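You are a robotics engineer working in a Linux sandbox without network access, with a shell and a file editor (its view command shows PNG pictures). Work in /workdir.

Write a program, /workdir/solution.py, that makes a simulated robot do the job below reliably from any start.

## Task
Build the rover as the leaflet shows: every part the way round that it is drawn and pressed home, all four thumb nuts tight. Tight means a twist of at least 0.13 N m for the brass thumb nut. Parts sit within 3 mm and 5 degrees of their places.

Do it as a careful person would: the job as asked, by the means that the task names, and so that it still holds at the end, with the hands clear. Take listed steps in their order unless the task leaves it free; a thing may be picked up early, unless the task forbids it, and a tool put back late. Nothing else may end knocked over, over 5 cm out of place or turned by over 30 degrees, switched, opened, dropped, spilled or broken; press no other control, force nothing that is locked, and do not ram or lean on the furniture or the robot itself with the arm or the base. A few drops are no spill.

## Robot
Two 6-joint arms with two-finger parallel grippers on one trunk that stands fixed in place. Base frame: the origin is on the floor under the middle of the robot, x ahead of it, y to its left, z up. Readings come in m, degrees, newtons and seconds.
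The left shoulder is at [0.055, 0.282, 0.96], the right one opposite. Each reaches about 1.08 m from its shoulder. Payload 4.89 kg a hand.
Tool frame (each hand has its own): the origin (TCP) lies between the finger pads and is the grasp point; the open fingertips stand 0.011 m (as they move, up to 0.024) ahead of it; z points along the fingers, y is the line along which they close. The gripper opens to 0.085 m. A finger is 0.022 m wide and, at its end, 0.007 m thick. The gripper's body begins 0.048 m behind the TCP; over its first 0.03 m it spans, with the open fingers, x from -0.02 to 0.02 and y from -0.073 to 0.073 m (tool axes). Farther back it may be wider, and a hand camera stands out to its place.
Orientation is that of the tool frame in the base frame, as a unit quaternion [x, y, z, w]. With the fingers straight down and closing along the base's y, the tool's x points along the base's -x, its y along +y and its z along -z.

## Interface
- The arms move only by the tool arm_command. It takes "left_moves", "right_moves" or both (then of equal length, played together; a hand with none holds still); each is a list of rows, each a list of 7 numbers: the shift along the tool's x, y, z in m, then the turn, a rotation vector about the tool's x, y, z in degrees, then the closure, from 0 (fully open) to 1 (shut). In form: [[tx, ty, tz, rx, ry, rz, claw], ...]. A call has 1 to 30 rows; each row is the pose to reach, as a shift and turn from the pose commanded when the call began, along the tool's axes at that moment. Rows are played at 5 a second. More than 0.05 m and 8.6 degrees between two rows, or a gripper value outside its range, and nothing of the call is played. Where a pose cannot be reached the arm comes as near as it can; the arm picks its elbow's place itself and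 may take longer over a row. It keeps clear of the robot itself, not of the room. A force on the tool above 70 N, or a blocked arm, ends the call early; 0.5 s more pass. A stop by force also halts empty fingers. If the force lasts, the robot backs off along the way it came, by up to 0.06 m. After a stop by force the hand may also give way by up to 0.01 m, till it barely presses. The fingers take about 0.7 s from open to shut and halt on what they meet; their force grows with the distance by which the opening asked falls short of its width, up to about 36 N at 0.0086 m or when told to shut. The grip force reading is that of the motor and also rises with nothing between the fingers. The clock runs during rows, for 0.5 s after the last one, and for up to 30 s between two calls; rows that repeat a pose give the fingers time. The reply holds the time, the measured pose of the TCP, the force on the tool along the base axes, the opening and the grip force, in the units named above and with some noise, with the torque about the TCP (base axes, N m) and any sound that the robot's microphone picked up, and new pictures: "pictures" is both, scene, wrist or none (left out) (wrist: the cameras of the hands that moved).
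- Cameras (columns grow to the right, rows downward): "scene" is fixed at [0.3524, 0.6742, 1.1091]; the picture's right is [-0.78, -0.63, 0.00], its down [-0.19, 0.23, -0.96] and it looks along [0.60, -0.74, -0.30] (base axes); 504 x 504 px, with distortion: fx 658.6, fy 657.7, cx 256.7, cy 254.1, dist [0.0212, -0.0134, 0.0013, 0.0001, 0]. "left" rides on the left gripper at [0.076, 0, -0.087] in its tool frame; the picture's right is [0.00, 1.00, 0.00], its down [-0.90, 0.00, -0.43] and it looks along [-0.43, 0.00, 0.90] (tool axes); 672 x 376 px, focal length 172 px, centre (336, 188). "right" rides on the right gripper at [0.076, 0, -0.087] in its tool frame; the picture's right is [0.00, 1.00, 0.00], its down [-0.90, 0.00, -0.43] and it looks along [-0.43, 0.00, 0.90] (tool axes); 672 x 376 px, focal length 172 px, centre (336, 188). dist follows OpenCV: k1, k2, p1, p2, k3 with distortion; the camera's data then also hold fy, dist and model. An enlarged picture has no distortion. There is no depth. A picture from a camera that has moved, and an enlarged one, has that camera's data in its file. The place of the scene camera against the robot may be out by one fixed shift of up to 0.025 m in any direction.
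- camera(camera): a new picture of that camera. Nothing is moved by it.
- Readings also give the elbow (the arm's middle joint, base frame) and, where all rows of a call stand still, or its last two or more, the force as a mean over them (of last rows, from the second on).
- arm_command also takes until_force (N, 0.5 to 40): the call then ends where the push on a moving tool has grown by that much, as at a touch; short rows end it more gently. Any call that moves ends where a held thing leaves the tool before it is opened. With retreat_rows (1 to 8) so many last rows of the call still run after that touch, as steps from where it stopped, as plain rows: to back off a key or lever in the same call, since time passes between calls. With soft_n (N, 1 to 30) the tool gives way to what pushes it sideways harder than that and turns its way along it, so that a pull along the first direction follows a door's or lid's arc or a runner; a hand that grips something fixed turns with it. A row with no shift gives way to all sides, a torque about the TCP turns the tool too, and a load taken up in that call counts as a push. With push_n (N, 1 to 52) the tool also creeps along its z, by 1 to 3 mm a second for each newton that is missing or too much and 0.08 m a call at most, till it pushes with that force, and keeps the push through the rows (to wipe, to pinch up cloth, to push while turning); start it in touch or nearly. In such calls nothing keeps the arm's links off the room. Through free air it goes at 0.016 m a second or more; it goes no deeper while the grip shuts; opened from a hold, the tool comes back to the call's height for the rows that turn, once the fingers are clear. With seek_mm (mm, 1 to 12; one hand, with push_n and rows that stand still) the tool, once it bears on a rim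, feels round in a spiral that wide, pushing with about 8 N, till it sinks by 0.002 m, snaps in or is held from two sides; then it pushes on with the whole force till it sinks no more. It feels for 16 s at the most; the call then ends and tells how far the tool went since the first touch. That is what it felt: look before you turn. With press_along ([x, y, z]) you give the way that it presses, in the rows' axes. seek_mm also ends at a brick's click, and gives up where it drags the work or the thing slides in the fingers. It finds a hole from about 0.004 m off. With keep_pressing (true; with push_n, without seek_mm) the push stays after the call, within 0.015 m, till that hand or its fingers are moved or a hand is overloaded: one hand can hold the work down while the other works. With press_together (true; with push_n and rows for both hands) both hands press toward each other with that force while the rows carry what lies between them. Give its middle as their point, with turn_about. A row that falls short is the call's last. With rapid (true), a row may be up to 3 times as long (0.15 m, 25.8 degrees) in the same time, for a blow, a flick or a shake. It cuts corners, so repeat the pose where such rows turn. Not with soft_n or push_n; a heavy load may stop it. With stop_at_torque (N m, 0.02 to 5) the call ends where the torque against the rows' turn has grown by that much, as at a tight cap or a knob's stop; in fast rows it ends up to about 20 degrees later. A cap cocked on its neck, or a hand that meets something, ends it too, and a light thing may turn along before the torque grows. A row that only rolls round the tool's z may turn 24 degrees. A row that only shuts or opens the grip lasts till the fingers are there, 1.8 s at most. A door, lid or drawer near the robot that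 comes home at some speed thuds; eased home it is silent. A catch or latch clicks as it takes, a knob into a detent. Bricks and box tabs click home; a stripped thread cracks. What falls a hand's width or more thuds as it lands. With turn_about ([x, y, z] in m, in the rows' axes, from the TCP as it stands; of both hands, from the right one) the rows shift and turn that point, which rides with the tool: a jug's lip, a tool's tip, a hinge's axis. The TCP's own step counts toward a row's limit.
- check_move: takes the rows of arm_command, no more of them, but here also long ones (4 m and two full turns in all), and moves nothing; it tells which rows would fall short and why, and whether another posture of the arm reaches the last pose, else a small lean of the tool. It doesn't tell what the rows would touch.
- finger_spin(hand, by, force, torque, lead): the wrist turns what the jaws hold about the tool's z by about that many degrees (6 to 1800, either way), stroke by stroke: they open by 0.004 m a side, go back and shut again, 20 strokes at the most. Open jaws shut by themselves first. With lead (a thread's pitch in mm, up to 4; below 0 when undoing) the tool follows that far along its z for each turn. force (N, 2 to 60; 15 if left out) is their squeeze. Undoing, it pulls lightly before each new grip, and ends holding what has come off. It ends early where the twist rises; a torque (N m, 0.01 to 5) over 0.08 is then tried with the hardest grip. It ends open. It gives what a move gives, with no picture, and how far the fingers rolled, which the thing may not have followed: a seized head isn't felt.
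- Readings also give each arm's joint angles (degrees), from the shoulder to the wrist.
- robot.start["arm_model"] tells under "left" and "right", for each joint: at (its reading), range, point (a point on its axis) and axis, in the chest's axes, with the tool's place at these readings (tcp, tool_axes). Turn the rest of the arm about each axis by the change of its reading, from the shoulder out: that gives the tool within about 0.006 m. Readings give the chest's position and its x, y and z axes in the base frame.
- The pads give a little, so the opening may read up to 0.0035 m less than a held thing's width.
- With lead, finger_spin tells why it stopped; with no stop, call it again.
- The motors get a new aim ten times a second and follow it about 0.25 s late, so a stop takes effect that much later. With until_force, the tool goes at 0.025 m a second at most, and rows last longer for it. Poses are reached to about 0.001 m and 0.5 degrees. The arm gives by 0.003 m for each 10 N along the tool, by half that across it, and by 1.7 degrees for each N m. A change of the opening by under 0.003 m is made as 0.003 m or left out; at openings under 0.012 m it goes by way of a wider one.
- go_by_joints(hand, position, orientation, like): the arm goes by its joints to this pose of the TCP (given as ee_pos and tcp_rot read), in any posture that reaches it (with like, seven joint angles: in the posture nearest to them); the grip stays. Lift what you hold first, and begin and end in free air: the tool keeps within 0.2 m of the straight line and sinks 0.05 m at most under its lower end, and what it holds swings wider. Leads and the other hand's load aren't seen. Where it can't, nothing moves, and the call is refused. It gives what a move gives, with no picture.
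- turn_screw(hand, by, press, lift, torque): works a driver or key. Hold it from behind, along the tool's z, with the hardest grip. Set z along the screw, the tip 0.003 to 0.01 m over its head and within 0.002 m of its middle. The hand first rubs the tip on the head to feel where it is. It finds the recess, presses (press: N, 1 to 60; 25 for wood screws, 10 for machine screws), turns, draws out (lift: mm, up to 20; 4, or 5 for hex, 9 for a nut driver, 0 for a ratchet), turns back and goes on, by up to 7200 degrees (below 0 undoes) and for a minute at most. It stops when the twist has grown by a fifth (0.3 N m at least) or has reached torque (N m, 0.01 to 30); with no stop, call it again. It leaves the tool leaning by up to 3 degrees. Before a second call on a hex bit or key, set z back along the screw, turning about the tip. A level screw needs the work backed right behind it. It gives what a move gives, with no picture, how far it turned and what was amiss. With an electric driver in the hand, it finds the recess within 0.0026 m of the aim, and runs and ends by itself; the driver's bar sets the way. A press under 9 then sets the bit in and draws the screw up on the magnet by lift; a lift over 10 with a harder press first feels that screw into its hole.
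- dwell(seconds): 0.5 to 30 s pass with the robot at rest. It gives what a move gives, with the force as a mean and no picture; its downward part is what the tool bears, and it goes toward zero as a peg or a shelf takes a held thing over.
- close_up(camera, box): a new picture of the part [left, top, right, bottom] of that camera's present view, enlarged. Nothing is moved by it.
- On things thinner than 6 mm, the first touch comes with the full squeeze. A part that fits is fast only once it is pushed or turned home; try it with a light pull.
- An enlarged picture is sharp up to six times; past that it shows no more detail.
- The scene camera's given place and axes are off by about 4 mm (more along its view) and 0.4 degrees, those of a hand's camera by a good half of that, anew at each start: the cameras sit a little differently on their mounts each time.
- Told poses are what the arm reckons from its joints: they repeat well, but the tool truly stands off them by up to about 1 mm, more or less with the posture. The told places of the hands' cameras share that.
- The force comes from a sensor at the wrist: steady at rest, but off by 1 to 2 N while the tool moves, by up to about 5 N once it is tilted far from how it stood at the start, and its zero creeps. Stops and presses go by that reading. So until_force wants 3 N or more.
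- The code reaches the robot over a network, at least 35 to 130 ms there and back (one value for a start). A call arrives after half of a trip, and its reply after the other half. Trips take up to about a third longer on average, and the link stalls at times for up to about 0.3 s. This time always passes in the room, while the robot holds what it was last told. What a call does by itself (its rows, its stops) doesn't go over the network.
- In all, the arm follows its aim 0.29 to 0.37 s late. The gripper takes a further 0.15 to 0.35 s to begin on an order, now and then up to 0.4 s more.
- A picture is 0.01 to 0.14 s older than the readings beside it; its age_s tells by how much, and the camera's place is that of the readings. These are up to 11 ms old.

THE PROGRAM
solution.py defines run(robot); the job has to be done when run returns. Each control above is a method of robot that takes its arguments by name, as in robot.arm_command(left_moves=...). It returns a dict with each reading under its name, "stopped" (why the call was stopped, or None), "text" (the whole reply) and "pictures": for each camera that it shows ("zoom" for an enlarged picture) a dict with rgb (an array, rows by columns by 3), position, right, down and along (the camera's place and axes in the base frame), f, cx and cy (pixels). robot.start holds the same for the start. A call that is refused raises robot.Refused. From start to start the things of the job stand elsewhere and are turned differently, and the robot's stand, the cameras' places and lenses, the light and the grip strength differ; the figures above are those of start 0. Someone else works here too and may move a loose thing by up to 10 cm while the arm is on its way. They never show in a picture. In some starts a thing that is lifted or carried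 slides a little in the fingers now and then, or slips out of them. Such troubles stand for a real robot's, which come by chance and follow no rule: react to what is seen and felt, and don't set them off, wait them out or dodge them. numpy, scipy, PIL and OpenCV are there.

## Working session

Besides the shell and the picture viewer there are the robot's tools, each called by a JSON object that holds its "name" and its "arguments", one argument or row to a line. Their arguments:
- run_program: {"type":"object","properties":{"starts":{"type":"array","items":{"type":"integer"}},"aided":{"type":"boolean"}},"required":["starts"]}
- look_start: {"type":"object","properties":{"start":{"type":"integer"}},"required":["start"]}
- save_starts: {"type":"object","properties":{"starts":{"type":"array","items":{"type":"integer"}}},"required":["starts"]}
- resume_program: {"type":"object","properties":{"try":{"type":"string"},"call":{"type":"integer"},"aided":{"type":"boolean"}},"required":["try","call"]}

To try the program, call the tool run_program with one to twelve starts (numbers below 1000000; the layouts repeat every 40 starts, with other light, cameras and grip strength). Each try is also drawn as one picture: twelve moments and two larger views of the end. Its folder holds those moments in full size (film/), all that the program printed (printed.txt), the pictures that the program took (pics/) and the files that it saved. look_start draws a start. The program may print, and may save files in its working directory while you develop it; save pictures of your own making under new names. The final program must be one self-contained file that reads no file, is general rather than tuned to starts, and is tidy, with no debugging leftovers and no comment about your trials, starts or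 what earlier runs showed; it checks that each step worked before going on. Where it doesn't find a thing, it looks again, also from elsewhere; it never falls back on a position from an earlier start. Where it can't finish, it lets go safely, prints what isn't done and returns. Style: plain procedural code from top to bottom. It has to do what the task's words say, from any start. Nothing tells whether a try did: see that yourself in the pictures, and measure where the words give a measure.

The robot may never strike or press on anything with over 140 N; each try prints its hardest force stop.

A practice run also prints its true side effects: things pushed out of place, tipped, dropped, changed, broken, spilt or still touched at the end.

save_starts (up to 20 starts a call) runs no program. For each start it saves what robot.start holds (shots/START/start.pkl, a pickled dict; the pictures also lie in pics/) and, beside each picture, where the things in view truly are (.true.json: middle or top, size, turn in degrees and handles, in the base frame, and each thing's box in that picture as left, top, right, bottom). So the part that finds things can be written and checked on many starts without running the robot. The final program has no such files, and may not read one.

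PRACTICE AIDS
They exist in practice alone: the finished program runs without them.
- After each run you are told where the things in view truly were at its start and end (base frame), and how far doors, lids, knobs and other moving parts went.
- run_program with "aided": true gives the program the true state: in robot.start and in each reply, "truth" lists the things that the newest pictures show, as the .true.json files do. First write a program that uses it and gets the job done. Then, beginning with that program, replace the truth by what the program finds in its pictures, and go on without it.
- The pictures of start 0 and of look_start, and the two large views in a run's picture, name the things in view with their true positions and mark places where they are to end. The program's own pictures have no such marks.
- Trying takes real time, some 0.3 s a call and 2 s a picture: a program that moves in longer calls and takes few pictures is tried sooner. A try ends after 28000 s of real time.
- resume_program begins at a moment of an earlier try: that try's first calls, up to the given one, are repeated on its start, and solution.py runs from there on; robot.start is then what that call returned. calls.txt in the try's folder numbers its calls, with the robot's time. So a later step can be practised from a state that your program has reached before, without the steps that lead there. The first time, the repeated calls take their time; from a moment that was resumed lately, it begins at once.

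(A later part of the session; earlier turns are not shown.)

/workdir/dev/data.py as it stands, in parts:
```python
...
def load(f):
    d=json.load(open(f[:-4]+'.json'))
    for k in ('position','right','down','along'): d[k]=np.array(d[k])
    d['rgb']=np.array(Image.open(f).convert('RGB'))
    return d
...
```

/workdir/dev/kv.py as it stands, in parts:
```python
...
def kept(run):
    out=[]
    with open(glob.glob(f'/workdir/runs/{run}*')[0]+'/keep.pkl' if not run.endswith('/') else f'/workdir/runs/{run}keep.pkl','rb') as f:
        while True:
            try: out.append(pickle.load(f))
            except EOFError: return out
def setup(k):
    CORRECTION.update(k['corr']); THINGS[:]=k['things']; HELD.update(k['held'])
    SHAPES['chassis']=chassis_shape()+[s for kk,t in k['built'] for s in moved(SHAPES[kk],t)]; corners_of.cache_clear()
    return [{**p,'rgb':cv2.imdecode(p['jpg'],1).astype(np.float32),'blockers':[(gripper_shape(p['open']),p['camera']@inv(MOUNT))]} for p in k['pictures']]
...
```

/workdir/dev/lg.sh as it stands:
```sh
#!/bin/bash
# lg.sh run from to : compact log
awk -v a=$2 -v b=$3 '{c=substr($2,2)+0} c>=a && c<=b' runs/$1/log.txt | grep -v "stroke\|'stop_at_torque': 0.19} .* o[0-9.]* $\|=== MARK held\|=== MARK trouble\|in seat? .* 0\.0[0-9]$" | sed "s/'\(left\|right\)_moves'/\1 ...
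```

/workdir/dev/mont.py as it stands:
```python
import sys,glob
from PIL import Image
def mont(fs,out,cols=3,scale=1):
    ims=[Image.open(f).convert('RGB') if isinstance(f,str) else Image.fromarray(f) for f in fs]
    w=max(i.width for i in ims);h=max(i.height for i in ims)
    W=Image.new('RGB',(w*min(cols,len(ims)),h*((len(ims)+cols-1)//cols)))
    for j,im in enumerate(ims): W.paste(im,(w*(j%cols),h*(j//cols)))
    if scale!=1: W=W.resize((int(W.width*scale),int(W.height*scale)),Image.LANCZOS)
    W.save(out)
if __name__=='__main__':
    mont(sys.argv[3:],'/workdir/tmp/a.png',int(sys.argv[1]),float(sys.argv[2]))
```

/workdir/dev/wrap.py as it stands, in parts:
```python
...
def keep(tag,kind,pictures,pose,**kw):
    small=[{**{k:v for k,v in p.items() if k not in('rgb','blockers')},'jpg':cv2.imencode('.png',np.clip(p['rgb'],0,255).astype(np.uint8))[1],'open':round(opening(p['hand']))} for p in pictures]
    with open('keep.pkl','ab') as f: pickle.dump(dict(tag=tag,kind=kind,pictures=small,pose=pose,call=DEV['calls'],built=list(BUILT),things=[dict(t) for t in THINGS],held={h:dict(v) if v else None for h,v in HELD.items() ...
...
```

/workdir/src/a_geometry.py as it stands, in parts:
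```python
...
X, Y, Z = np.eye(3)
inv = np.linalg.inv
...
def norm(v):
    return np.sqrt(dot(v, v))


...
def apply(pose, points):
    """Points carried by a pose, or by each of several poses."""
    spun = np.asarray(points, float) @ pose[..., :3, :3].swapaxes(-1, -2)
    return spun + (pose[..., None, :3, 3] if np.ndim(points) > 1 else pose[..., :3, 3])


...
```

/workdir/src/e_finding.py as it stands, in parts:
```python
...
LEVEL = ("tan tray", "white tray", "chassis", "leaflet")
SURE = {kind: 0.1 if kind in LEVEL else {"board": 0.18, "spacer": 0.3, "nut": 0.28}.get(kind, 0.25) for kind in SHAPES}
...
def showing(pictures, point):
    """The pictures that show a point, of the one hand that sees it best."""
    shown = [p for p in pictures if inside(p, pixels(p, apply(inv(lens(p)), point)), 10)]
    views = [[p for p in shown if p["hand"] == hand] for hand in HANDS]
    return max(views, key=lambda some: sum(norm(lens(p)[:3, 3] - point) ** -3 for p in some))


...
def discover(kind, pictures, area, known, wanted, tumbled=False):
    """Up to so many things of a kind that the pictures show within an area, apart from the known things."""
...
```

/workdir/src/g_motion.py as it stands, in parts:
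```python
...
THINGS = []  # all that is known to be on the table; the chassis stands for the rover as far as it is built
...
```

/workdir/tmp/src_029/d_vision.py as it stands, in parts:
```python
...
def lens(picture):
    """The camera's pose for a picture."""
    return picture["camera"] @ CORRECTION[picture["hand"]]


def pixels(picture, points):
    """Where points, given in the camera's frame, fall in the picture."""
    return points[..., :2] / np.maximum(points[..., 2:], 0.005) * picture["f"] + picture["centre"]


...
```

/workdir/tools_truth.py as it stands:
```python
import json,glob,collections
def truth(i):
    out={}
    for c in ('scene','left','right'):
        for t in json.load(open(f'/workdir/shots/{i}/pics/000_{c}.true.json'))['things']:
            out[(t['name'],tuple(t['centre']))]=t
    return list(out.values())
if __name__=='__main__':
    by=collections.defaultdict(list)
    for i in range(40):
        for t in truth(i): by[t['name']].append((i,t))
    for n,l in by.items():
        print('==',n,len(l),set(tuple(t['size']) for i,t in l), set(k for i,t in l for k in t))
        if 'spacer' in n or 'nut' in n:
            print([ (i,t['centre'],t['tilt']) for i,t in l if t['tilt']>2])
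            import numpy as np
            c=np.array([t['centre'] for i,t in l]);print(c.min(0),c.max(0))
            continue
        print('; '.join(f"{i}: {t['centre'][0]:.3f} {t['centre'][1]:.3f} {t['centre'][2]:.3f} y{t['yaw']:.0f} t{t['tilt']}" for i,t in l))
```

```bash
cd /workdir/dev && (timeout 500 python p1.py 0 25 & timeout 500 python p1.py 27 12; wait) 2>&1 | cut -c1-700; grep -h "TROUBLE\| stock " ../runs/030_start65/log.txt ../runs/030_start73/log.txt| cut -c1-260
```

```text
{'chassis': 704, 'bumper': 4056, 'battery': 2134, 'red motor': 2880, 'wheel': 720, 'spacer': 720, 'deck': 1130, 'nut': 944, 'board': 1258, 'lamp': 1436, 'sensor': 1482, 'blue motor': 2880} 19.700892210006714 [544, 1167]
27: site 3.0 l7.0 [724.  86.] y75 w32 |bat L4 |bum L4{r3} |red L4 |blu R4 |whe L3 R3 |spa L2 L3 L3 L3 |dec L3 |nut L3 R2 R2(21/0) R3 |boa R2 |sen R16> R6(60/30){r3} |lam R15(10/15)> R6(60/30) 24s
{'chassis': 704, 'bumper': 4056, 'battery': 2134, 'red motor': 2880, 'wheel': 720, 'spacer': 720, 'deck': 1130, 'nut': 944, 'board': 1258, 'lamp': 1436, 'sensor': 1482, 'blue motor': 2880} 19.774768590927124 [544, 1167]
0: site 5.2 l11.2 [825. -21.] y90 w78 [blue motor 2] |bat L5 |bum R27(31/60)> R15> R7(60/30){r3} |red L5(16/15) |blu R3 |whe L3 R4(14/15) |spa L2 L3(14/15) L3(15/15) L5(30/30) |dec L8 |nut R7 R12(16/15)> R2 R3 R14(9/15)> L3 |boa R2 |sen R7(58/30){r3} |lam R10(50/45) 36s
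12: site 3.4 l7.1 [800.  25.] y-90 w32 |bat L4 |bum R18(30/60)> R6(60/30){l3} |red L4 |blu L4 |whe L3 R4(15/15) |spa L3 L3 L3 L3(15/15) |dec L3 |nut R3 R16(13/45)> L2 R3 R13(30/30)> L2 |boa R13(11/15)> R2 |sen R9(57/30){l3} |lam R8(48/45) 28s
25: site 4.2 l7.9 [783.  91.] y75 w32 |bat L4 |bum R5(11/15){r3} |red L4 |blu R4 |whe L3 R4(15/15) |spa L3 L2 R8(28/60) L3(13/15) |dec L3 |nut R13(15/15)> L3 R3 R14(44/45)> R2 R3 |boa R2 |sen NONE{r3} |lam R8(34/60) 25s
  29 c42 rover in stock [790.2  98.6 740. ] [93.1  0.   0. ] [0.54 0.54]
  29 c42 stock tan 39 lea 39 whi 29 cha 42 dec 46 whe 66 whe 42 red 51 blu 53 bat 54 boa 34 bum 64 sen 49 lam 36 nut 53 nut 48 nut 47 nut 47 spa 44 spa 42 spa 37 spa 33
 279 c183 TROUBLE the wheel did not go in
 298 c214 rover in stock [804.   79.  740.4] [-15.5  -0.   -0. ] [0.55 0.54]
 298 c214 stock tan 39 lea 39 whi 29 cha 100 dec 45 whe 51 boa 36 sen 44 lam 43 nut 49 nut 40 nut 46 nut 45 spa 46 spa 38 whe 58
 600 c353 TROUBLE the spacer was not found
 625 c380 rover in stock [800.9  80.2 740. ] [-15.7  -0.   -0. ] [0.53 0.53]
 625 c380 stock tan 39 lea 39 whi 29 cha 100 dec 45 boa 36 sen 49 lam 40 nut 53 nut 40 nut 48 nut 47
 678 c396 TROUBLE the spacer was not found
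 702 c423 rover in stock [800.7  80.1 740. ] [-15.6  -0.   -0. ] [0.53 0.53]
 702 c423 stock tan 39 lea 39 whi 29 cha 100 dec 33 boa 30 sen 50 lam 37 nut 42 nut 37 nut 45 nut 42
 756 c439 TROUBLE the spacer was not found
 782 c466 rover in stock [801.8  82.2 740. ] [-15.5   0.    0. ] [0.41 0.41]
 782 c466 stock tan 39 lea 39 whi 29 cha 100 dec 48 boa 31 sen 46 lam 36 nut 47 nut 45 nut 47 nut 46
 837 c482 TROUBLE the spacer was not found
 863 c509 rover in stock [800.9  80.  740. ] [-15.4  -0.   -0. ] [0.46 0.46]
 863 c509 stock tan 39 lea 39 whi 29 cha 100 dec 42 boa 34 sen 50 lam 43 nut 51 nut 43 nut 52 nut 53 spa 36
 894 c517 TROUBLE the spacer is not where it was
 911 c544 rover in stock [800.9  79.9 740. ] [-15.7  -0.   -0. ] [0.52 0.52]
 911 c544 stock tan 39 lea 39 whi 29 cha 100 dec 42 boa 30 sen 46 lam 37 nut 54 nut 31 nut 48 nut 40 spa 34
 951 c557 TROUBLE the spacer slipped in the fingers
 958 c584 rover in stock [800.7  79.8 740. ] [-15.7  -0.   -0. ] [0.51 0.51]
 958 c584 stock tan 39 lea 39 whi 29 cha 100 dec 44 boa 35 sen 53 lam 39 nut 54 nut 53 nut 52 nut 46
1320 c727 TROUBLE the nut cannot be brought to its seat from where it lay
1339 c758 rover in stock [801.  80. 740.] [-17.8  -0.   -0. ] [0.51 0.51]
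1339 c758 stock tan 39 lea 39 whi 29 cha 100 boa 34 sen 53 lam 38 nut 49 nut 44 nut 47
1655 c877 TROUBLE the nut cannot be brought to its seat from where it lay
1672 c908 rover in stock [802.7  82.9 740.3] [-21.  -0.   0.] [0.46 0.44]
1672 c908 stock tan 39 lea 39 whi 29 cha 100 boa 32 sen 53 lam 40 nut 46
1703 c921 TROUBLE the nut cannot be brought to its seat from where it lay
1719 c952 rover in stock [802.5  82.9 740.3] [-20.9  -0.    0. ] [0.46 0.45]
1719 c952 stock tan 39 lea 39 whi 29 cha 100 boa 32 sen 53 lam 37 nut 45
1754 c965 TROUBLE the nut cannot be brought to its seat from where it lay
1771 c996 rover in stock [802.3  83.2 740.3] [-21.2  -0.    0. ] [0.55 0.45]
1771 c996 stock tan 39 lea 39 whi 29 cha 100 boa 31 sen 49 lam 37 nut 31
2014 c1102 TROUBLE the sensor cannot be brought to its seat from where it lay
2033 c1133 rover in stock [804.3  83.6 740. ] [-21.2  -0.    0. ] [0.45 0.45]
2033 c1133 stock tan 39 lea 39 whi 29 cha 100 lam 39 sen 55
2068 c1149 TROUBLE the sensor slipped in the fingers
2069 c1150 TROUBLE the sensor slipped in the fingers
2077 c1177 rover in stock [803.6  83.6 740. ] [-21.4  -0.   -0. ] [0.52 0.52]
2077 c1177 stock tan 39 lea 39 whi 29 cha 100 lam 43 sen 56
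  31 c42 rover in stock [860.3  -5.1 740. ] [-91.9  -0.   -0. ] [0.51 0.51]
  31 c42 stock tan 43 lea 29 whi 30 cha 40 dec 51 whe 63 whe 52 red 50 blu 49 bat 53 boa 33 bum 60 sen 34 lam 54 nut 53 nut 48 nut 48 nut 45 spa 42 spa 41 spa 40
 496 c295 TROUBLE the spacer was not found
 529 c322 rover in stock [827.8  20.5 740.4] [179.2   0.    0. ] [0.41 0.4 ]
 529 c322 stock tan 43 lea 29 whi 30 cha 100 dec 50 boa 30 sen 32 lam 54 nut 45 nut 44 nut 42 nut 34 spa 36
```

```bash
cd /workdir/dev && cat > t14.py <<'EOF'
from kv import *
out=[]
for run in sorted(glob.glob('/workdir/runs/029*/keep.pkl')+glob.glob('/workdir/runs/03*/keep.pkl')):
    name=run.split('/')[-2]
    K=kept(name+'/')
    for k in K:
        if k['tag']=='stock' and sum(b=='spacer' for b,_ in k['built'])<4:
            k['run']=name
            k['later']=[e['pose'] for e in K if e['tag']=='examine' and e['kind']=='spacer' and e['call']>k['call']]
            out.append(k); print(name,k['call'],sum(b=='spacer' for b,_ in k['built']),[(np.round(p[:3,3]*1e3).tolist(),round(abs(p[2,2]),2)) for p in k['later']])
pickle.dump(out,open('../tmp/stocks.pkl','wb'))
EOF
python t14.py | cut -c1-330
```

```text
029_start40 42 0 [([871.0, 236.0, 759.0], np.float64(1.0)), ([804.0, 277.0, 759.0], np.float64(1.0)), ([842.0, 328.0, 759.0], np.float64(1.0)), ([949.0, 143.0, 759.0], np.float64(1.0))]
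029_start47 42 0 [([859.0, 312.0, 759.0], np.float64(1.0)), ([1033.0, 188.0, 754.0], np.float64(1.0)), ([736.0, 228.0, 754.0], np.float64(1.0)), ([1033.0, 226.0, 754.0], np.float64(1.0))]
029_start47 137 0 [([859.0, 312.0, 759.0], np.float64(1.0)), ([1033.0, 188.0, 754.0], np.float64(1.0)), ([736.0, 228.0, 754.0], np.float64(1.0)), ([1033.0, 226.0, 754.0], np.float64(1.0))]
029_start52 42 0 [([739.0, 168.0, 754.0], np.float64(1.0)), ([823.0, 206.0, 759.0], np.float64(1.0)), ([839.0, 169.0, 754.0], np.float64(1.0)), ([687.0, 395.0, 754.0], np.float64(1.0))]
029_start55 42 0 [([831.0, 171.0, 753.0], np.float64(1.0)), ([883.0, 252.0, 759.0], np.float64(1.0)), ([791.0, 379.0, 758.0], np.float64(1.0)), ([951.0, 411.0, 753.0], np.float64(1.0))]
029_start55 79 0 [([831.0, 171.0, 753.0], np.float64(1.0)), ([883.0, 252.0, 759.0], np.float64(1.0)), ([791.0, 379.0, 758.0], np.float64(1.0)), ([951.0, 411.0, 753.0], np.float64(1.0))]
030_start65 42 0 [([706.0, 357.0, 758.0], np.float64(1.0)), ([982.0, 436.0, 754.0], np.float64(1.0)), ([720.0, 203.0, 746.0], np.float64(0.01)), ([705.0, -164.0, 753.0], np.float64(0.06)), ([763.0, 232.0, 762.0], np.float64(0.97)), ([782.0, 220.0, 746.0], np.float64(0.0)), ([705.0, 186.0, 746.0], np.float64(0.0)), ([706.0, 186.0
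030_start65 214 0 [([706.0, 357.0, 758.0], np.float64(1.0)), ([982.0, 436.0, 754.0], np.float64(1.0)), ([720.0, 203.0, 746.0], np.float64(0.01)), ([705.0, -164.0, 753.0], np.float64(0.06)), ([763.0, 232.0, 762.0], np.float64(0.97)), ([782.0, 220.0, 746.0], np.float64(0.0)), ([705.0, 186.0, 746.0], np.float64(0.0)), ([706.0, 186.
030_start65 380 3 [([705.0, -164.0, 753.0], np.float64(0.06)), ([763.0, 232.0, 762.0], np.float64(0.97)), ([782.0, 220.0, 746.0], np.float64(0.0)), ([705.0, 186.0, 746.0], np.float64(0.0)), ([706.0, 186.0, 746.0], np.float64(0.0)), ([704.0, -333.0, 746.0], np.float64(0.01))]
030_start65 423 3 [([705.0, -164.0, 753.0], np.float64(0.06)), ([763.0, 232.0, 762.0], np.float64(0.97)), ([782.0, 220.0, 746.0], np.float64(0.0)), ([705.0, 186.0, 746.0], np.float64(0.0)), ([706.0, 186.0, 746.0], np.float64(0.0)), ([704.0, -333.0, 746.0], np.float64(0.01))]
030_start65 466 3 [([705.0, -164.0, 753.0], np.float64(0.06)), ([763.0, 232.0, 762.0], np.float64(0.97)), ([782.0, 220.0, 746.0], np.float64(0.0)), ([705.0, 186.0, 746.0], np.float64(0.0)), ([706.0, 186.0, 746.0], np.float64(0.0)), ([704.0, -333.0, 746.0], np.float64(0.01))]
030_start65 509 3 [([705.0, -164.0, 753.0], np.float64(0.06)), ([763.0, 232.0, 762.0], np.float64(0.97)), ([782.0, 220.0, 746.0], np.float64(0.0)), ([705.0, 186.0, 746.0], np.float64(0.0)), ([706.0, 186.0, 746.0], np.float64(0.0)), ([704.0, -333.0, 746.0], np.float64(0.01))]
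030_start65 544 3 [([763.0, 232.0, 762.0], np.float64(0.97)), ([782.0, 220.0, 746.0], np.float64(0.0)), ([705.0, 186.0, 746.0], np.float64(0.0)), ([706.0, 186.0, 746.0], np.float64(0.0)), ([704.0, -333.0, 746.0], np.float64(0.01))]
030_start65 584 3 [([782.0, 220.0, 746.0], np.float64(0.0)), ([705.0, 186.0, 746.0], np.float64(0.0)), ([706.0, 186.0, 746.0], np.float64(0.0)), ([704.0, -333.0, 746.0], np.float64(0.01))]
030_start67 42 0 [([726.0, 359.0, 758.0], np.float64(1.0)), ([842.0, 324.0, 758.0], np.float64(1.0)), ([816.0, 309.0, 759.0], np.float64(1.0)), ([740.0, 222.0, 754.0], np.float64(1.0))]
030_start67 216 0 [([726.0, 359.0, 758.0], np.float64(1.0)), ([842.0, 324.0, 758.0], np.float64(1.0)), ([816.0, 309.0, 759.0], np.float64(1.0)), ([740.0, 222.0, 754.0], np.float64(1.0))]
030_start67 324 2 [([816.0, 309.0, 759.0], np.float64(1.0)), ([740.0, 222.0, 754.0], np.float64(1.0))]
030_start71 42 0 [([696.0, 393.0, 759.0], np.float64(1.0)), ([668.0, 393.0, 759.0], np.float64(1.0)), ([784.0, 193.0, 759.0], np.float64(1.0)), ([772.0, 275.0, 759.0], np.float64(1.0))]
030_start71 135 0 [([696.0, 393.0, 759.0], np.float64(1.0)), ([668.0, 393.0, 759.0], np.float64(1.0)), ([784.0, 193.0, 759.0], np.float64(1.0)), ([772.0, 275.0, 759.0], np.float64(1.0))]
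030_start73 42 0 [([799.0, 256.0, 759.0], np.float64(1.0)), ([858.0, 233.0, 759.0], np.float64(1.0)), ([888.0, 288.0, 759.0], np.float64(1.0)), ([980.0, 121.0, 754.0], np.float64(1.0))]
030_start73 322 3 [([980.0, 121.0, 754.0], np.float64(1.0))]
```

```bash
cd /workdir/dev && cat > t15.py <<'EOF'
from kv import *
import core
K=pickle.load(open('../tmp/stocks.pkl','rb'))
TRUE={'030_start65':{42:[(706,357,758),(982,436,754),(720,203,746),(763,232,762)],214:[(706,357,758),(982,436,754),(720,203,746),(763,232,762)]}}
for c in (380,423,466,509,544): TRUE['030_start65'][c]=[(763,232,762)]
TRUE['030_start65'][584]=[(782,220,746)]
ims=[]
SURE['spacer']=0.15
for k in K[int(sys.argv[1])::int(sys.argv[2])]:
    P=setup(k); true=np.array(TRUE[k['run']][k['call']])*1e-3 if k['run'] in TRUE else np.array([p[:3,3] for p in k['later']])
    mid=np.mean([t['pose'][:3,3] for t in THINGS if 'tray' in t['kind']],0); area=mid+0.015*Z,np.array([.22,.48])
    known=[t for t in THINGS if t['kind'] in LEVEL]+[t for t in k['earlier'] if t['kind']!='spacer']
    t0=time.time(); F=discover('spacer',P,area,known,len(true)+2)
    s=''
    for f in F:
        d=norm(true-f['pose'][:3,3]).min(); s+=' %s%.2f'%('' if d<0.008 else 'X(%.0f,%.0f,%.0f u%.1f)'%(*f['pose'][:3,3]*1e3,abs(f['pose'][2,2])),f['score'])
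    miss=[p for p in true if not any(norm(p-f['pose'][:3,3])<0.008 for f in F)]
    print(k['run'],k['call'],len(true),s,'MISS' if miss else '',np.round(np.array(miss)*1e3),'%.0fs'%(time.time()-t0),flush=True)
    for m in miss:
        for p in showing(P,m):
            c=pixels(p,apply(inv(lens(p)),m)); im=cv2.getRectSubPix(np.clip(p['rgb'],0,255).astype(np.uint8),(90,90),tuple(map(float,c)))
            im=cv2.resize(im,(225,225),interpolation=cv2.INTER_CUBIC); cv2.putText(im,'%s c%d'%(k['run'][9:],k['call']),(2,12),0,0.45,(255,0,255),1); ims.append(im)
if ims: mont(ims,'/workdir/tmp/a%s.png'%sys.argv[1],6,1.0)
EOF
(python t15.py 0 2 & python t15.py 1 2; wait) | sort
```

```text
029_start40 42 4  0.49 0.46 0.45 0.37 X(1013,200,757 u0.1)0.30 X(757,-262,749 u0.0)0.29  [] 11s
029_start47 137 4  0.46 0.38 0.37 0.37 X(758,-216,749 u0.0)0.27 X(944,387,750 u0.0)0.26  [] 12s
029_start47 42 4  0.42 0.37 0.31 0.30 X(758,-212,751 u0.0)0.25 X(965,386,751 u0.0)0.24  [] 12s
029_start52 42 4  0.46 0.43 0.43 0.43 X(846,197,750 u0.0)0.26 X(971,393,752 u0.1)0.26  [] 12s
029_start55 42 4  0.44 0.42 0.38 0.31 X(972,386,754 u0.0)0.27 X(1015,252,752 u0.1)0.27  [] 12s
029_start55 79 4  0.47 0.46 0.46 0.40 X(758,-218,750 u0.0)0.29 X(1008,386,752 u0.0)0.25  [] 11s
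030_start65 214 4  0.38 0.31 0.28 X(825,236,753 u0.0)0.25 0.24 X(958,235,751 u0.0)0.23  [] 11s
030_start65 380 1  X(848,112,775 u1.0)0.34 X(958,438,750 u0.0)0.27 0.26  [] 11s
030_start65 42 4  0.45 0.42 0.39 0.34 X(708,-169,751 u0.0)0.28 X(952,438,751 u0.0)0.27  [] 12s
030_start65 423 1  X(707,-167,749 u0.0)0.29 X(703,348,752 u0.2)0.27 X(848,111,772 u1.0)0.27 MISS [[763. 232. 762.]] 11s
030_start65 466 1  0.29 X(847,108,761 u1.0)0.29 X(907,436,751 u0.0)0.28  [] 10s
030_start65 509 1  X(777,131,774 u1.0)0.35 X(707,-165,751 u0.0)0.33 X(847,112,773 u1.0)0.33 MISS [[763. 232. 762.]] 11s
030_start65 544 1  0.38 X(848,111,773 u1.0)0.33 X(965,288,751 u0.1)0.26  [] 10s
030_start65 584 1  X(784,235,764 u1.0)0.50 X(848,111,772 u1.0)0.30 X(708,-163,750 u0.0)0.26 MISS [[782. 220. 746.]] 10s
030_start67 216 4  0.42 0.34 0.28 0.25 X(582,360,751 u0.0)0.24 X(705,250,754 u0.0)0.23  [] 12s
030_start67 324 2  0.39 0.30 X(704,251,753 u0.0)0.21 X(918,-83,747 u0.1)0.20  [] 7s
030_start67 42 4  0.44 0.41 0.39 0.34 X(586,-166,756 u0.0)0.23 X(716,459,751 u0.0)0.22  [] 7s
030_start71 135 4  0.48 0.46 0.45 0.41 X(664,-217,748 u0.0)0.28 X(768,189,754 u0.0)0.28  [] 7s
030_start71 42 4  0.48 0.46 0.46 0.46 X(665,-217,748 u0.0)0.30 X(899,193,751 u0.1)0.25  [] 13s
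030_start73 322 1  0.36 X(751,249,751 u0.1)0.27 X(758,-261,752 u0.1)0.26  [] 10s
030_start73 42 4  0.42 0.42 0.42 X(757,-261,752 u0.0)0.28 0.26 X(757,-294,751 u0.1)0.26  [] 13s
```

```bash
cd /workdir && dev/lg.sh 030_start65 160 260 170 | grep -v "examine\|plan\|pick\|gripped" | head -70; grep -h "went in" runs/029*/log.txt runs/030*/log.txt | awk '{print $2,$5,$6,$7,$8}' | tr '\n' ';' | cut -c1-200; for r in runs/029* runs/030*; do awk '/hold wheel/{w=1} /MARK wheel/{w=0} w&&/went in|pinched|heard|TROUBLE/{print}' $r/log.txt | cut -c1-120 | sed 's/.*heard/heard/' | tr '\n' '|' ; echo; done
```

```text
 260 c165 > {left: 8, uf: 6} F[-0.5, 0.1, 0.5] T[-0.04, -0.09, 0.01] o70.0 
 266 c169 hold wheel [ 0.2 -0.1 -0.5] [ 0.2 -0. 0.1] 0.63 slid [ 0.5 -0.1 -0.9] [ 0.1 -0. -0.1] 0.63
 266 c170 rover [787.8 86.2 739.9] [-15.3 0. -0. ] 0.53
 270 c172 hold wheel [ 0.2 -0.1 -0.5] [ 0.2 -0. 0.2] 0.70 slid [ 0.5 -0.1 -0.9] [ 0.2 -0. -0.1] 0.70
 270 c173 rover [787.4 86.3 740.2] [-15.3 -0. 0. ] 0.55
 270 c173 lined up [-0.24 0.42 15.11]
 273 c174 > {left: 5, uf: 12} F[-1.6, -0.2, -0.4] T[0.0, -0.15, 0.0] o55.5 
 273 c175 rover [795.2 83.7 740.3] [-15.1 -0. 0. ] 0.55
 273 c175 went in [-0.3 0.19 8.59] [-1.6, -0.2, -0.4]
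 274 c177 hold wheel [ 0.2 -0.1 -0.5] [ 0.2 -0. 0.2] 0.70 slid [ 0.5 -0.1 -0.9] [ 0.1 -0. -0.1] 0.70
 274 c178 rover [795.1 83.6 740.2] [-15.1 -0. 0. ] 0.55
 278 c179 > {left: 5, uf: 12} F[-1.0, 0.1, -0.7] T[0.02, -0.11, 0.03] o55.5 
 278 c180 rover [803.5 81. 740.1] [-15.3 -0. 0. ] 0.56
 278 c180 went in [-0.25 -0.1 8.61] [-1.0, 0.1, -0.7]
 279 c182 hold wheel [ 0.2 -0.1 -0.5] [ 0.2 -0. 0.2] 0.72 slid [ 0.5 -0.1 -0.9] [ 0.2 -0. -0.1] 0.72
 279 c183 rover [803.4 81.2 740.4] [-15.3 -0.1 0. ] 0.53
 279 c183 TROUBLE the wheel did not go in
 288 c185 > {left: 12, uf: 8} F[-0.8, 0.5, 1.3] T[-0.08, -0.08, 0.03] o55.5 
 288 c185 put down [-0.1 -0.3 -0.8] [-0. 0. 0.]
 298 c214 rover in stock [804. 79. 740.4] [-15.5 -0. -0. ] [0.55 0.54]
 298 c214 stock tan 39 lea 39 whi 29 cha 100 dec 45 whe 51 boa 36 sen 44 lam 43 nut 49 nut 40 nut 46 nut 45 spa 46 spa 38 whe 58
 328 c225 > {left: 8, uf: 6} F[-0.8, -0.1, 0.5] T[0.0, -0.13, 0.04] o70.5 
 335 c229 hold wheel [ 0.4 -0.1 -0.2] [ 0.2 -0. 0.1] 0.68 slid [ 0.5 -0.1 -0.4] [ 0.2 -0. -0. ] 0.68
 335 c230 rover [804.1 80.9 740. ] [-15.3 0. -0. ] 0.53
 338 c232 hold wheel [ 0.4 -0.1 -0.2] [ 0.2 -0. 0.2] 0.72 slid [ 0.4 -0.1 -0.4] [ 0.1 -0. 0.1] 0.72
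 338 c233 rover [803.3 80.9 740.4] [-15.4 -0. 0. ] 0.56
 338 c233 lined up [ 0.37 0.17 15.63]
 342 c234 > {left: 5, uf: 12} F[-1.8, -0.5, 0.4] T[0.03, -0.22, 0.02] o55.5 
 342 c235 rover [804.3 80.5 740.1] [-15.2 -0. 0. ] 0.55
 342 c235 went in [-0.38 0.22 1.18] [-1.8, -0.5, 0.4]
 342 c235 pressed [-0.38 0.22 1.18] [-1.8, -0.5, 0.4]
 345 c237 easiest left 1.6666666666666665 1.9512746199011848
 348 c239 rover [804.4 81. 740. ] [-15.2 -0.1 -0.1] 0.59
 351 c240 > {left: 10, uf: 8} F[-0.7, -0.8, 0.6] T[0.11, -0.1, 0.02] o56.5 
 351 c240 pinch at [0.2 0. 0.1] [-0.2 0.2 -0. ]
 357 c241 > {left: 1} F[-0.3, -0.1, 3.1] T[0.01, -0.01, 0.02] o44.5 heard: snap
 357 c241 pinched 44.5 29.3
 360 c244 rover [802.4 81.6 740. ] [-15.3 -0. 0.1] 0.60
 360 c245 seated [-0.1 -0.2 -0. ] [-0. -0.1 0.3] 0.64 [snap]
 360 c245 === MARK wheel cpu 110 real 624
 371 c252 > {right: 8, uf: 6} F[1.7, -0.2, 1.0] T[0.09, 0.26, -0.05] o70.5 
 377 c256 hold wheel [-0. -0.8 -0.3] [ 0. -0. -0.] 0.61 slid [ 0.1 -0.8 -0.4] [ 0. -0. -0.1] 0.62
 377 c257 rover [803.7 79.8 740.3] [-15.3 0.2 0. ] 0.66
 381 c259 hold wheel [ 0. -0.8 -0.3] [0. 0. 0.2] 0.52 slid [ 0.1 -0.8 -0.4] [0. 0. 0.1] 0.53
 381 c260 rover [803.1 79.7 739.9] [-15.3 0.2 0.1] 0.60
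 381 c260 lined up [ 0.01 0.39 16.65]
c86 [-0.25 0.22 0.13] [0.3,;c122 [0.49 0.27 1.25] [0.4,;c146 [0.21 0.25 1.64] [-0.2,;c168 [-0.06 0.35 1.23] [-0.3,;c191 [ 0.03 -0.08 2.35];c218 [ 0.07 -0.46 5.87];c242 [ 0.34 0.53 24.99];c261 [ 0.32 0
 301 c191 went in [ 0.03 -0.08  2.35] [-0.2, -1.2, 0.3]|heard: snap| 316 c197 pinched 44.4 31.9| 344 c218 went in [ 0.07 -0.46  5.87] [0.0, 0.2, 0.6]|heard: snap| 360 c224 pinched 44.4 32.0|
 332 c230 went in [-0.23 -0.24  2.28] [0.2, 2.1, 1.2]|heard: snap| 347 c236 pinched 44.4 34.5| 378 c257 went in [ 0.12 -0.42  1.47] [0.8, -1.2, -0.5]|heard: snap| 395 c263 pinched 44.4 34.6|
 271 c177 went in [ 0.15 -0.19  1.93] [0.0, -0.4, -0.4]|heard: snap| 286 c183 pinched 44.4 40.7| 315 c204 went in [ 0.1  -0.02  2.33] [0.5, 0.0, 1.0]|heard: snap| 332 c210 pinched 44.4 40.9|
 340 c242 went in [-0.39 -0.34  6.97] [-0.1, -0.5, -0.8]|heard: snap| 355 c248 pinched 44.4 43.1| 385 c269 went in [-0.17 -0.37  1.25] [-0.8, -1.7, -1.1]|heard: snap| 400 c275 pinched 44.4 42.6|
 273 c175 went in [-0.3   0.19  8.59] [-1.6, -0.2, -0.4]| 278 c180 went in [-0.25 -0.1   8.61] [-1.0, 0.1, -0.7]| 279 c183 TROUBLE the wheel did not go in| 342 c235 went in [-0.38  0.22  1.18] [-1.8, -0.5, 0.4]|heard: snap| 357 c241 pinched 44.5 29.3| 385 c262 went in [ 0.1  -0.    4.09] [0.3, -0.2, 0.9]|heard: snap| 401 c268 pinched 44.5 29.3|
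 261 c175 went in [-0.35 -0.18  1.5 ] [1.2, 0.9, 0.5]|heard: snap| 276 c181 pinched 44.5 39.0| 344 c237 went in [ 0.19 -0.56  1.22] [-0.1, -1.5, -0.5]|heard: snap| 359 c243 pinched 44.5 39.4|
 382 c245 went in [-0.02  0.1   1.36] [-0.4, 1.4, -0.9]|heard: snap| 398 c251 pinched 44.5 43.0| 429 c272 went in [ 0.13 -0.12  1.11] [-0.5, -0.8, -0.1]|heard: snap| 446 c278 pinched 44.5 43.1|
 306 c189 went in [ 0.3  -0.25  0.88] [-1.4, -0.2, -0.3]|heard: snap| 322 c195 pinched 44.4 40.0| 352 c216 went in [-0.02 -0.3   1.41] [0.5, -0.8, 0.8]|heard: snap| 368 c222 pinched 44.4 40.0|
```

```bash
cd /workdir && grep -h "examine spacer" runs/029*/log.txt runs/030*/log.txt | sed 's/.*\] \(\[[^[]*\)$/\1/' | tr '\n' ' '; echo; for k in nut lamp sensor board bumper wheel battery motor deck chassis; do echo -n "$k: "; grep -h "examine.* $k" runs/029*/log.txt runs/030*/log.txt | sed 's/.*\] \(\[[^[]*\)$/\1/' | tr '\n' ' ' | cut -c1-400; echo; done
```

```text
[0.48 0.48 0.48] [0.5 0.5 0.5] [0.51 0.51] [0.48 0.48 0.48] [0.49 0.49 0.49] [0.47 0.47 0.47] [0.46 0.46 0.46] [0.47 0.47 0.47] [0.45 0.46 0.46] [0.49 0.5  0.49] [0.44 0.44 0.44] [0.44 0.43 0.44] [0.43 0.43 0.43] [0.49 0.5  0.5 ] [0.5 0.5 0.5] [0.43 0.43 0.43] [0.45 0.45 0.46] [0.49 0.49 0.49] [0.4  0.4  0.41] [0.17] [0.5  0.49 0.5 ] [0.42 0.42 0.42] [0.41 0.42 0.42] [0.42 0.42 0.42] [0.36 0.37 0.36] [0.49 0.49 0.49] [0.51 0.51] [0.46 0.46 0.46] [0.4 0.4 0.4] [0.55 0.54] [0.53 0.53] [0.49 0.49 0.49] [0.51 0.5  0.5 ] [0.46 0.45 0.45] [0.47 0.47 0.47] [0.41 0.42 0.42] [0.43 0.43 0.43] 
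nut: [0.61 0.6 ] [0.61 0.61] [0.59 0.6 ] [0.59 0.58] [0.63 0.64] [0.58 0.58] [0.43 0.5 ] [0.57 0.58] [0.45] [0.61 0.62] [0.61 0.61] [0.56 0.56] [0.61 0.61] [0.62 0.62] [0.58 0.58] [0.61 0.62] [0.62 0.63] [0.6 0.6] [0.55 0.56] [0.59 0.59] [0.61 0.61] [0.12 0.62] [0.56 0.56] [0.61 0.61] [0.54 0.54] [0.54 0.54] [0.58 0.59] [0.39 0.52] [0.58 0.57] [0.57 0.57] [0.58 0.57] [0.5 0.5] [0.63 0.63] [0.46 0.45 0.

lamp: [0.5  0.49] [0.49 0.49] [0.63] [0.57] [0.58] [0.47 0.48] 

sensor: [0.6] [0.61] [0.58] [0.61] [0.56] [0.56] [0.57] [0.56] [0.56] 

board: [0.44] [0.37] [0.5] [0.5] [0.44] 

bumper: [0.67 0.67] [0.65] [0.61 0.49] [0.69 0.69] [0.62] [0.68 0.68] [0.61] [0.58 0.58] [0.7 0.7] [0.61 0.61] [0.66 0.66] [0.65] [0.65 0.65] [0.64] 

wheel: [0.65] [0.57] [0.65] [0.53] [0.65] [0.59] [0.67] [0.61] [0.65] [0.72] [0.52] [0.61] [0.] [0.57] [0.7] [0.64] [0.59] [0.58] 

battery: [0.61] [0.6] [0.6] [0.63] [0.65] [0.62] [0.66] [0.57] 

motor: [0.68] [0.71] [0.74] [0.68] [0.69] [0.71] [0.72] [0.72] [0.68] [0.69] [0.74] [0.68] [0.71] [0.67] [0.74] [0.69] [0.74] [0.74] [0.72] [0.69] [0.7] 

deck: [0.63] [0.59] [0.61] [0.44] [0.6] [0.6] [0.62] [0.59] [0.58] [0.62] [0.53] [0.52] 

chassis: [0.53] [0.5] [0.56] [0.53] [0.52] [0.55] [0.58] [0.57] [0.51] 
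```

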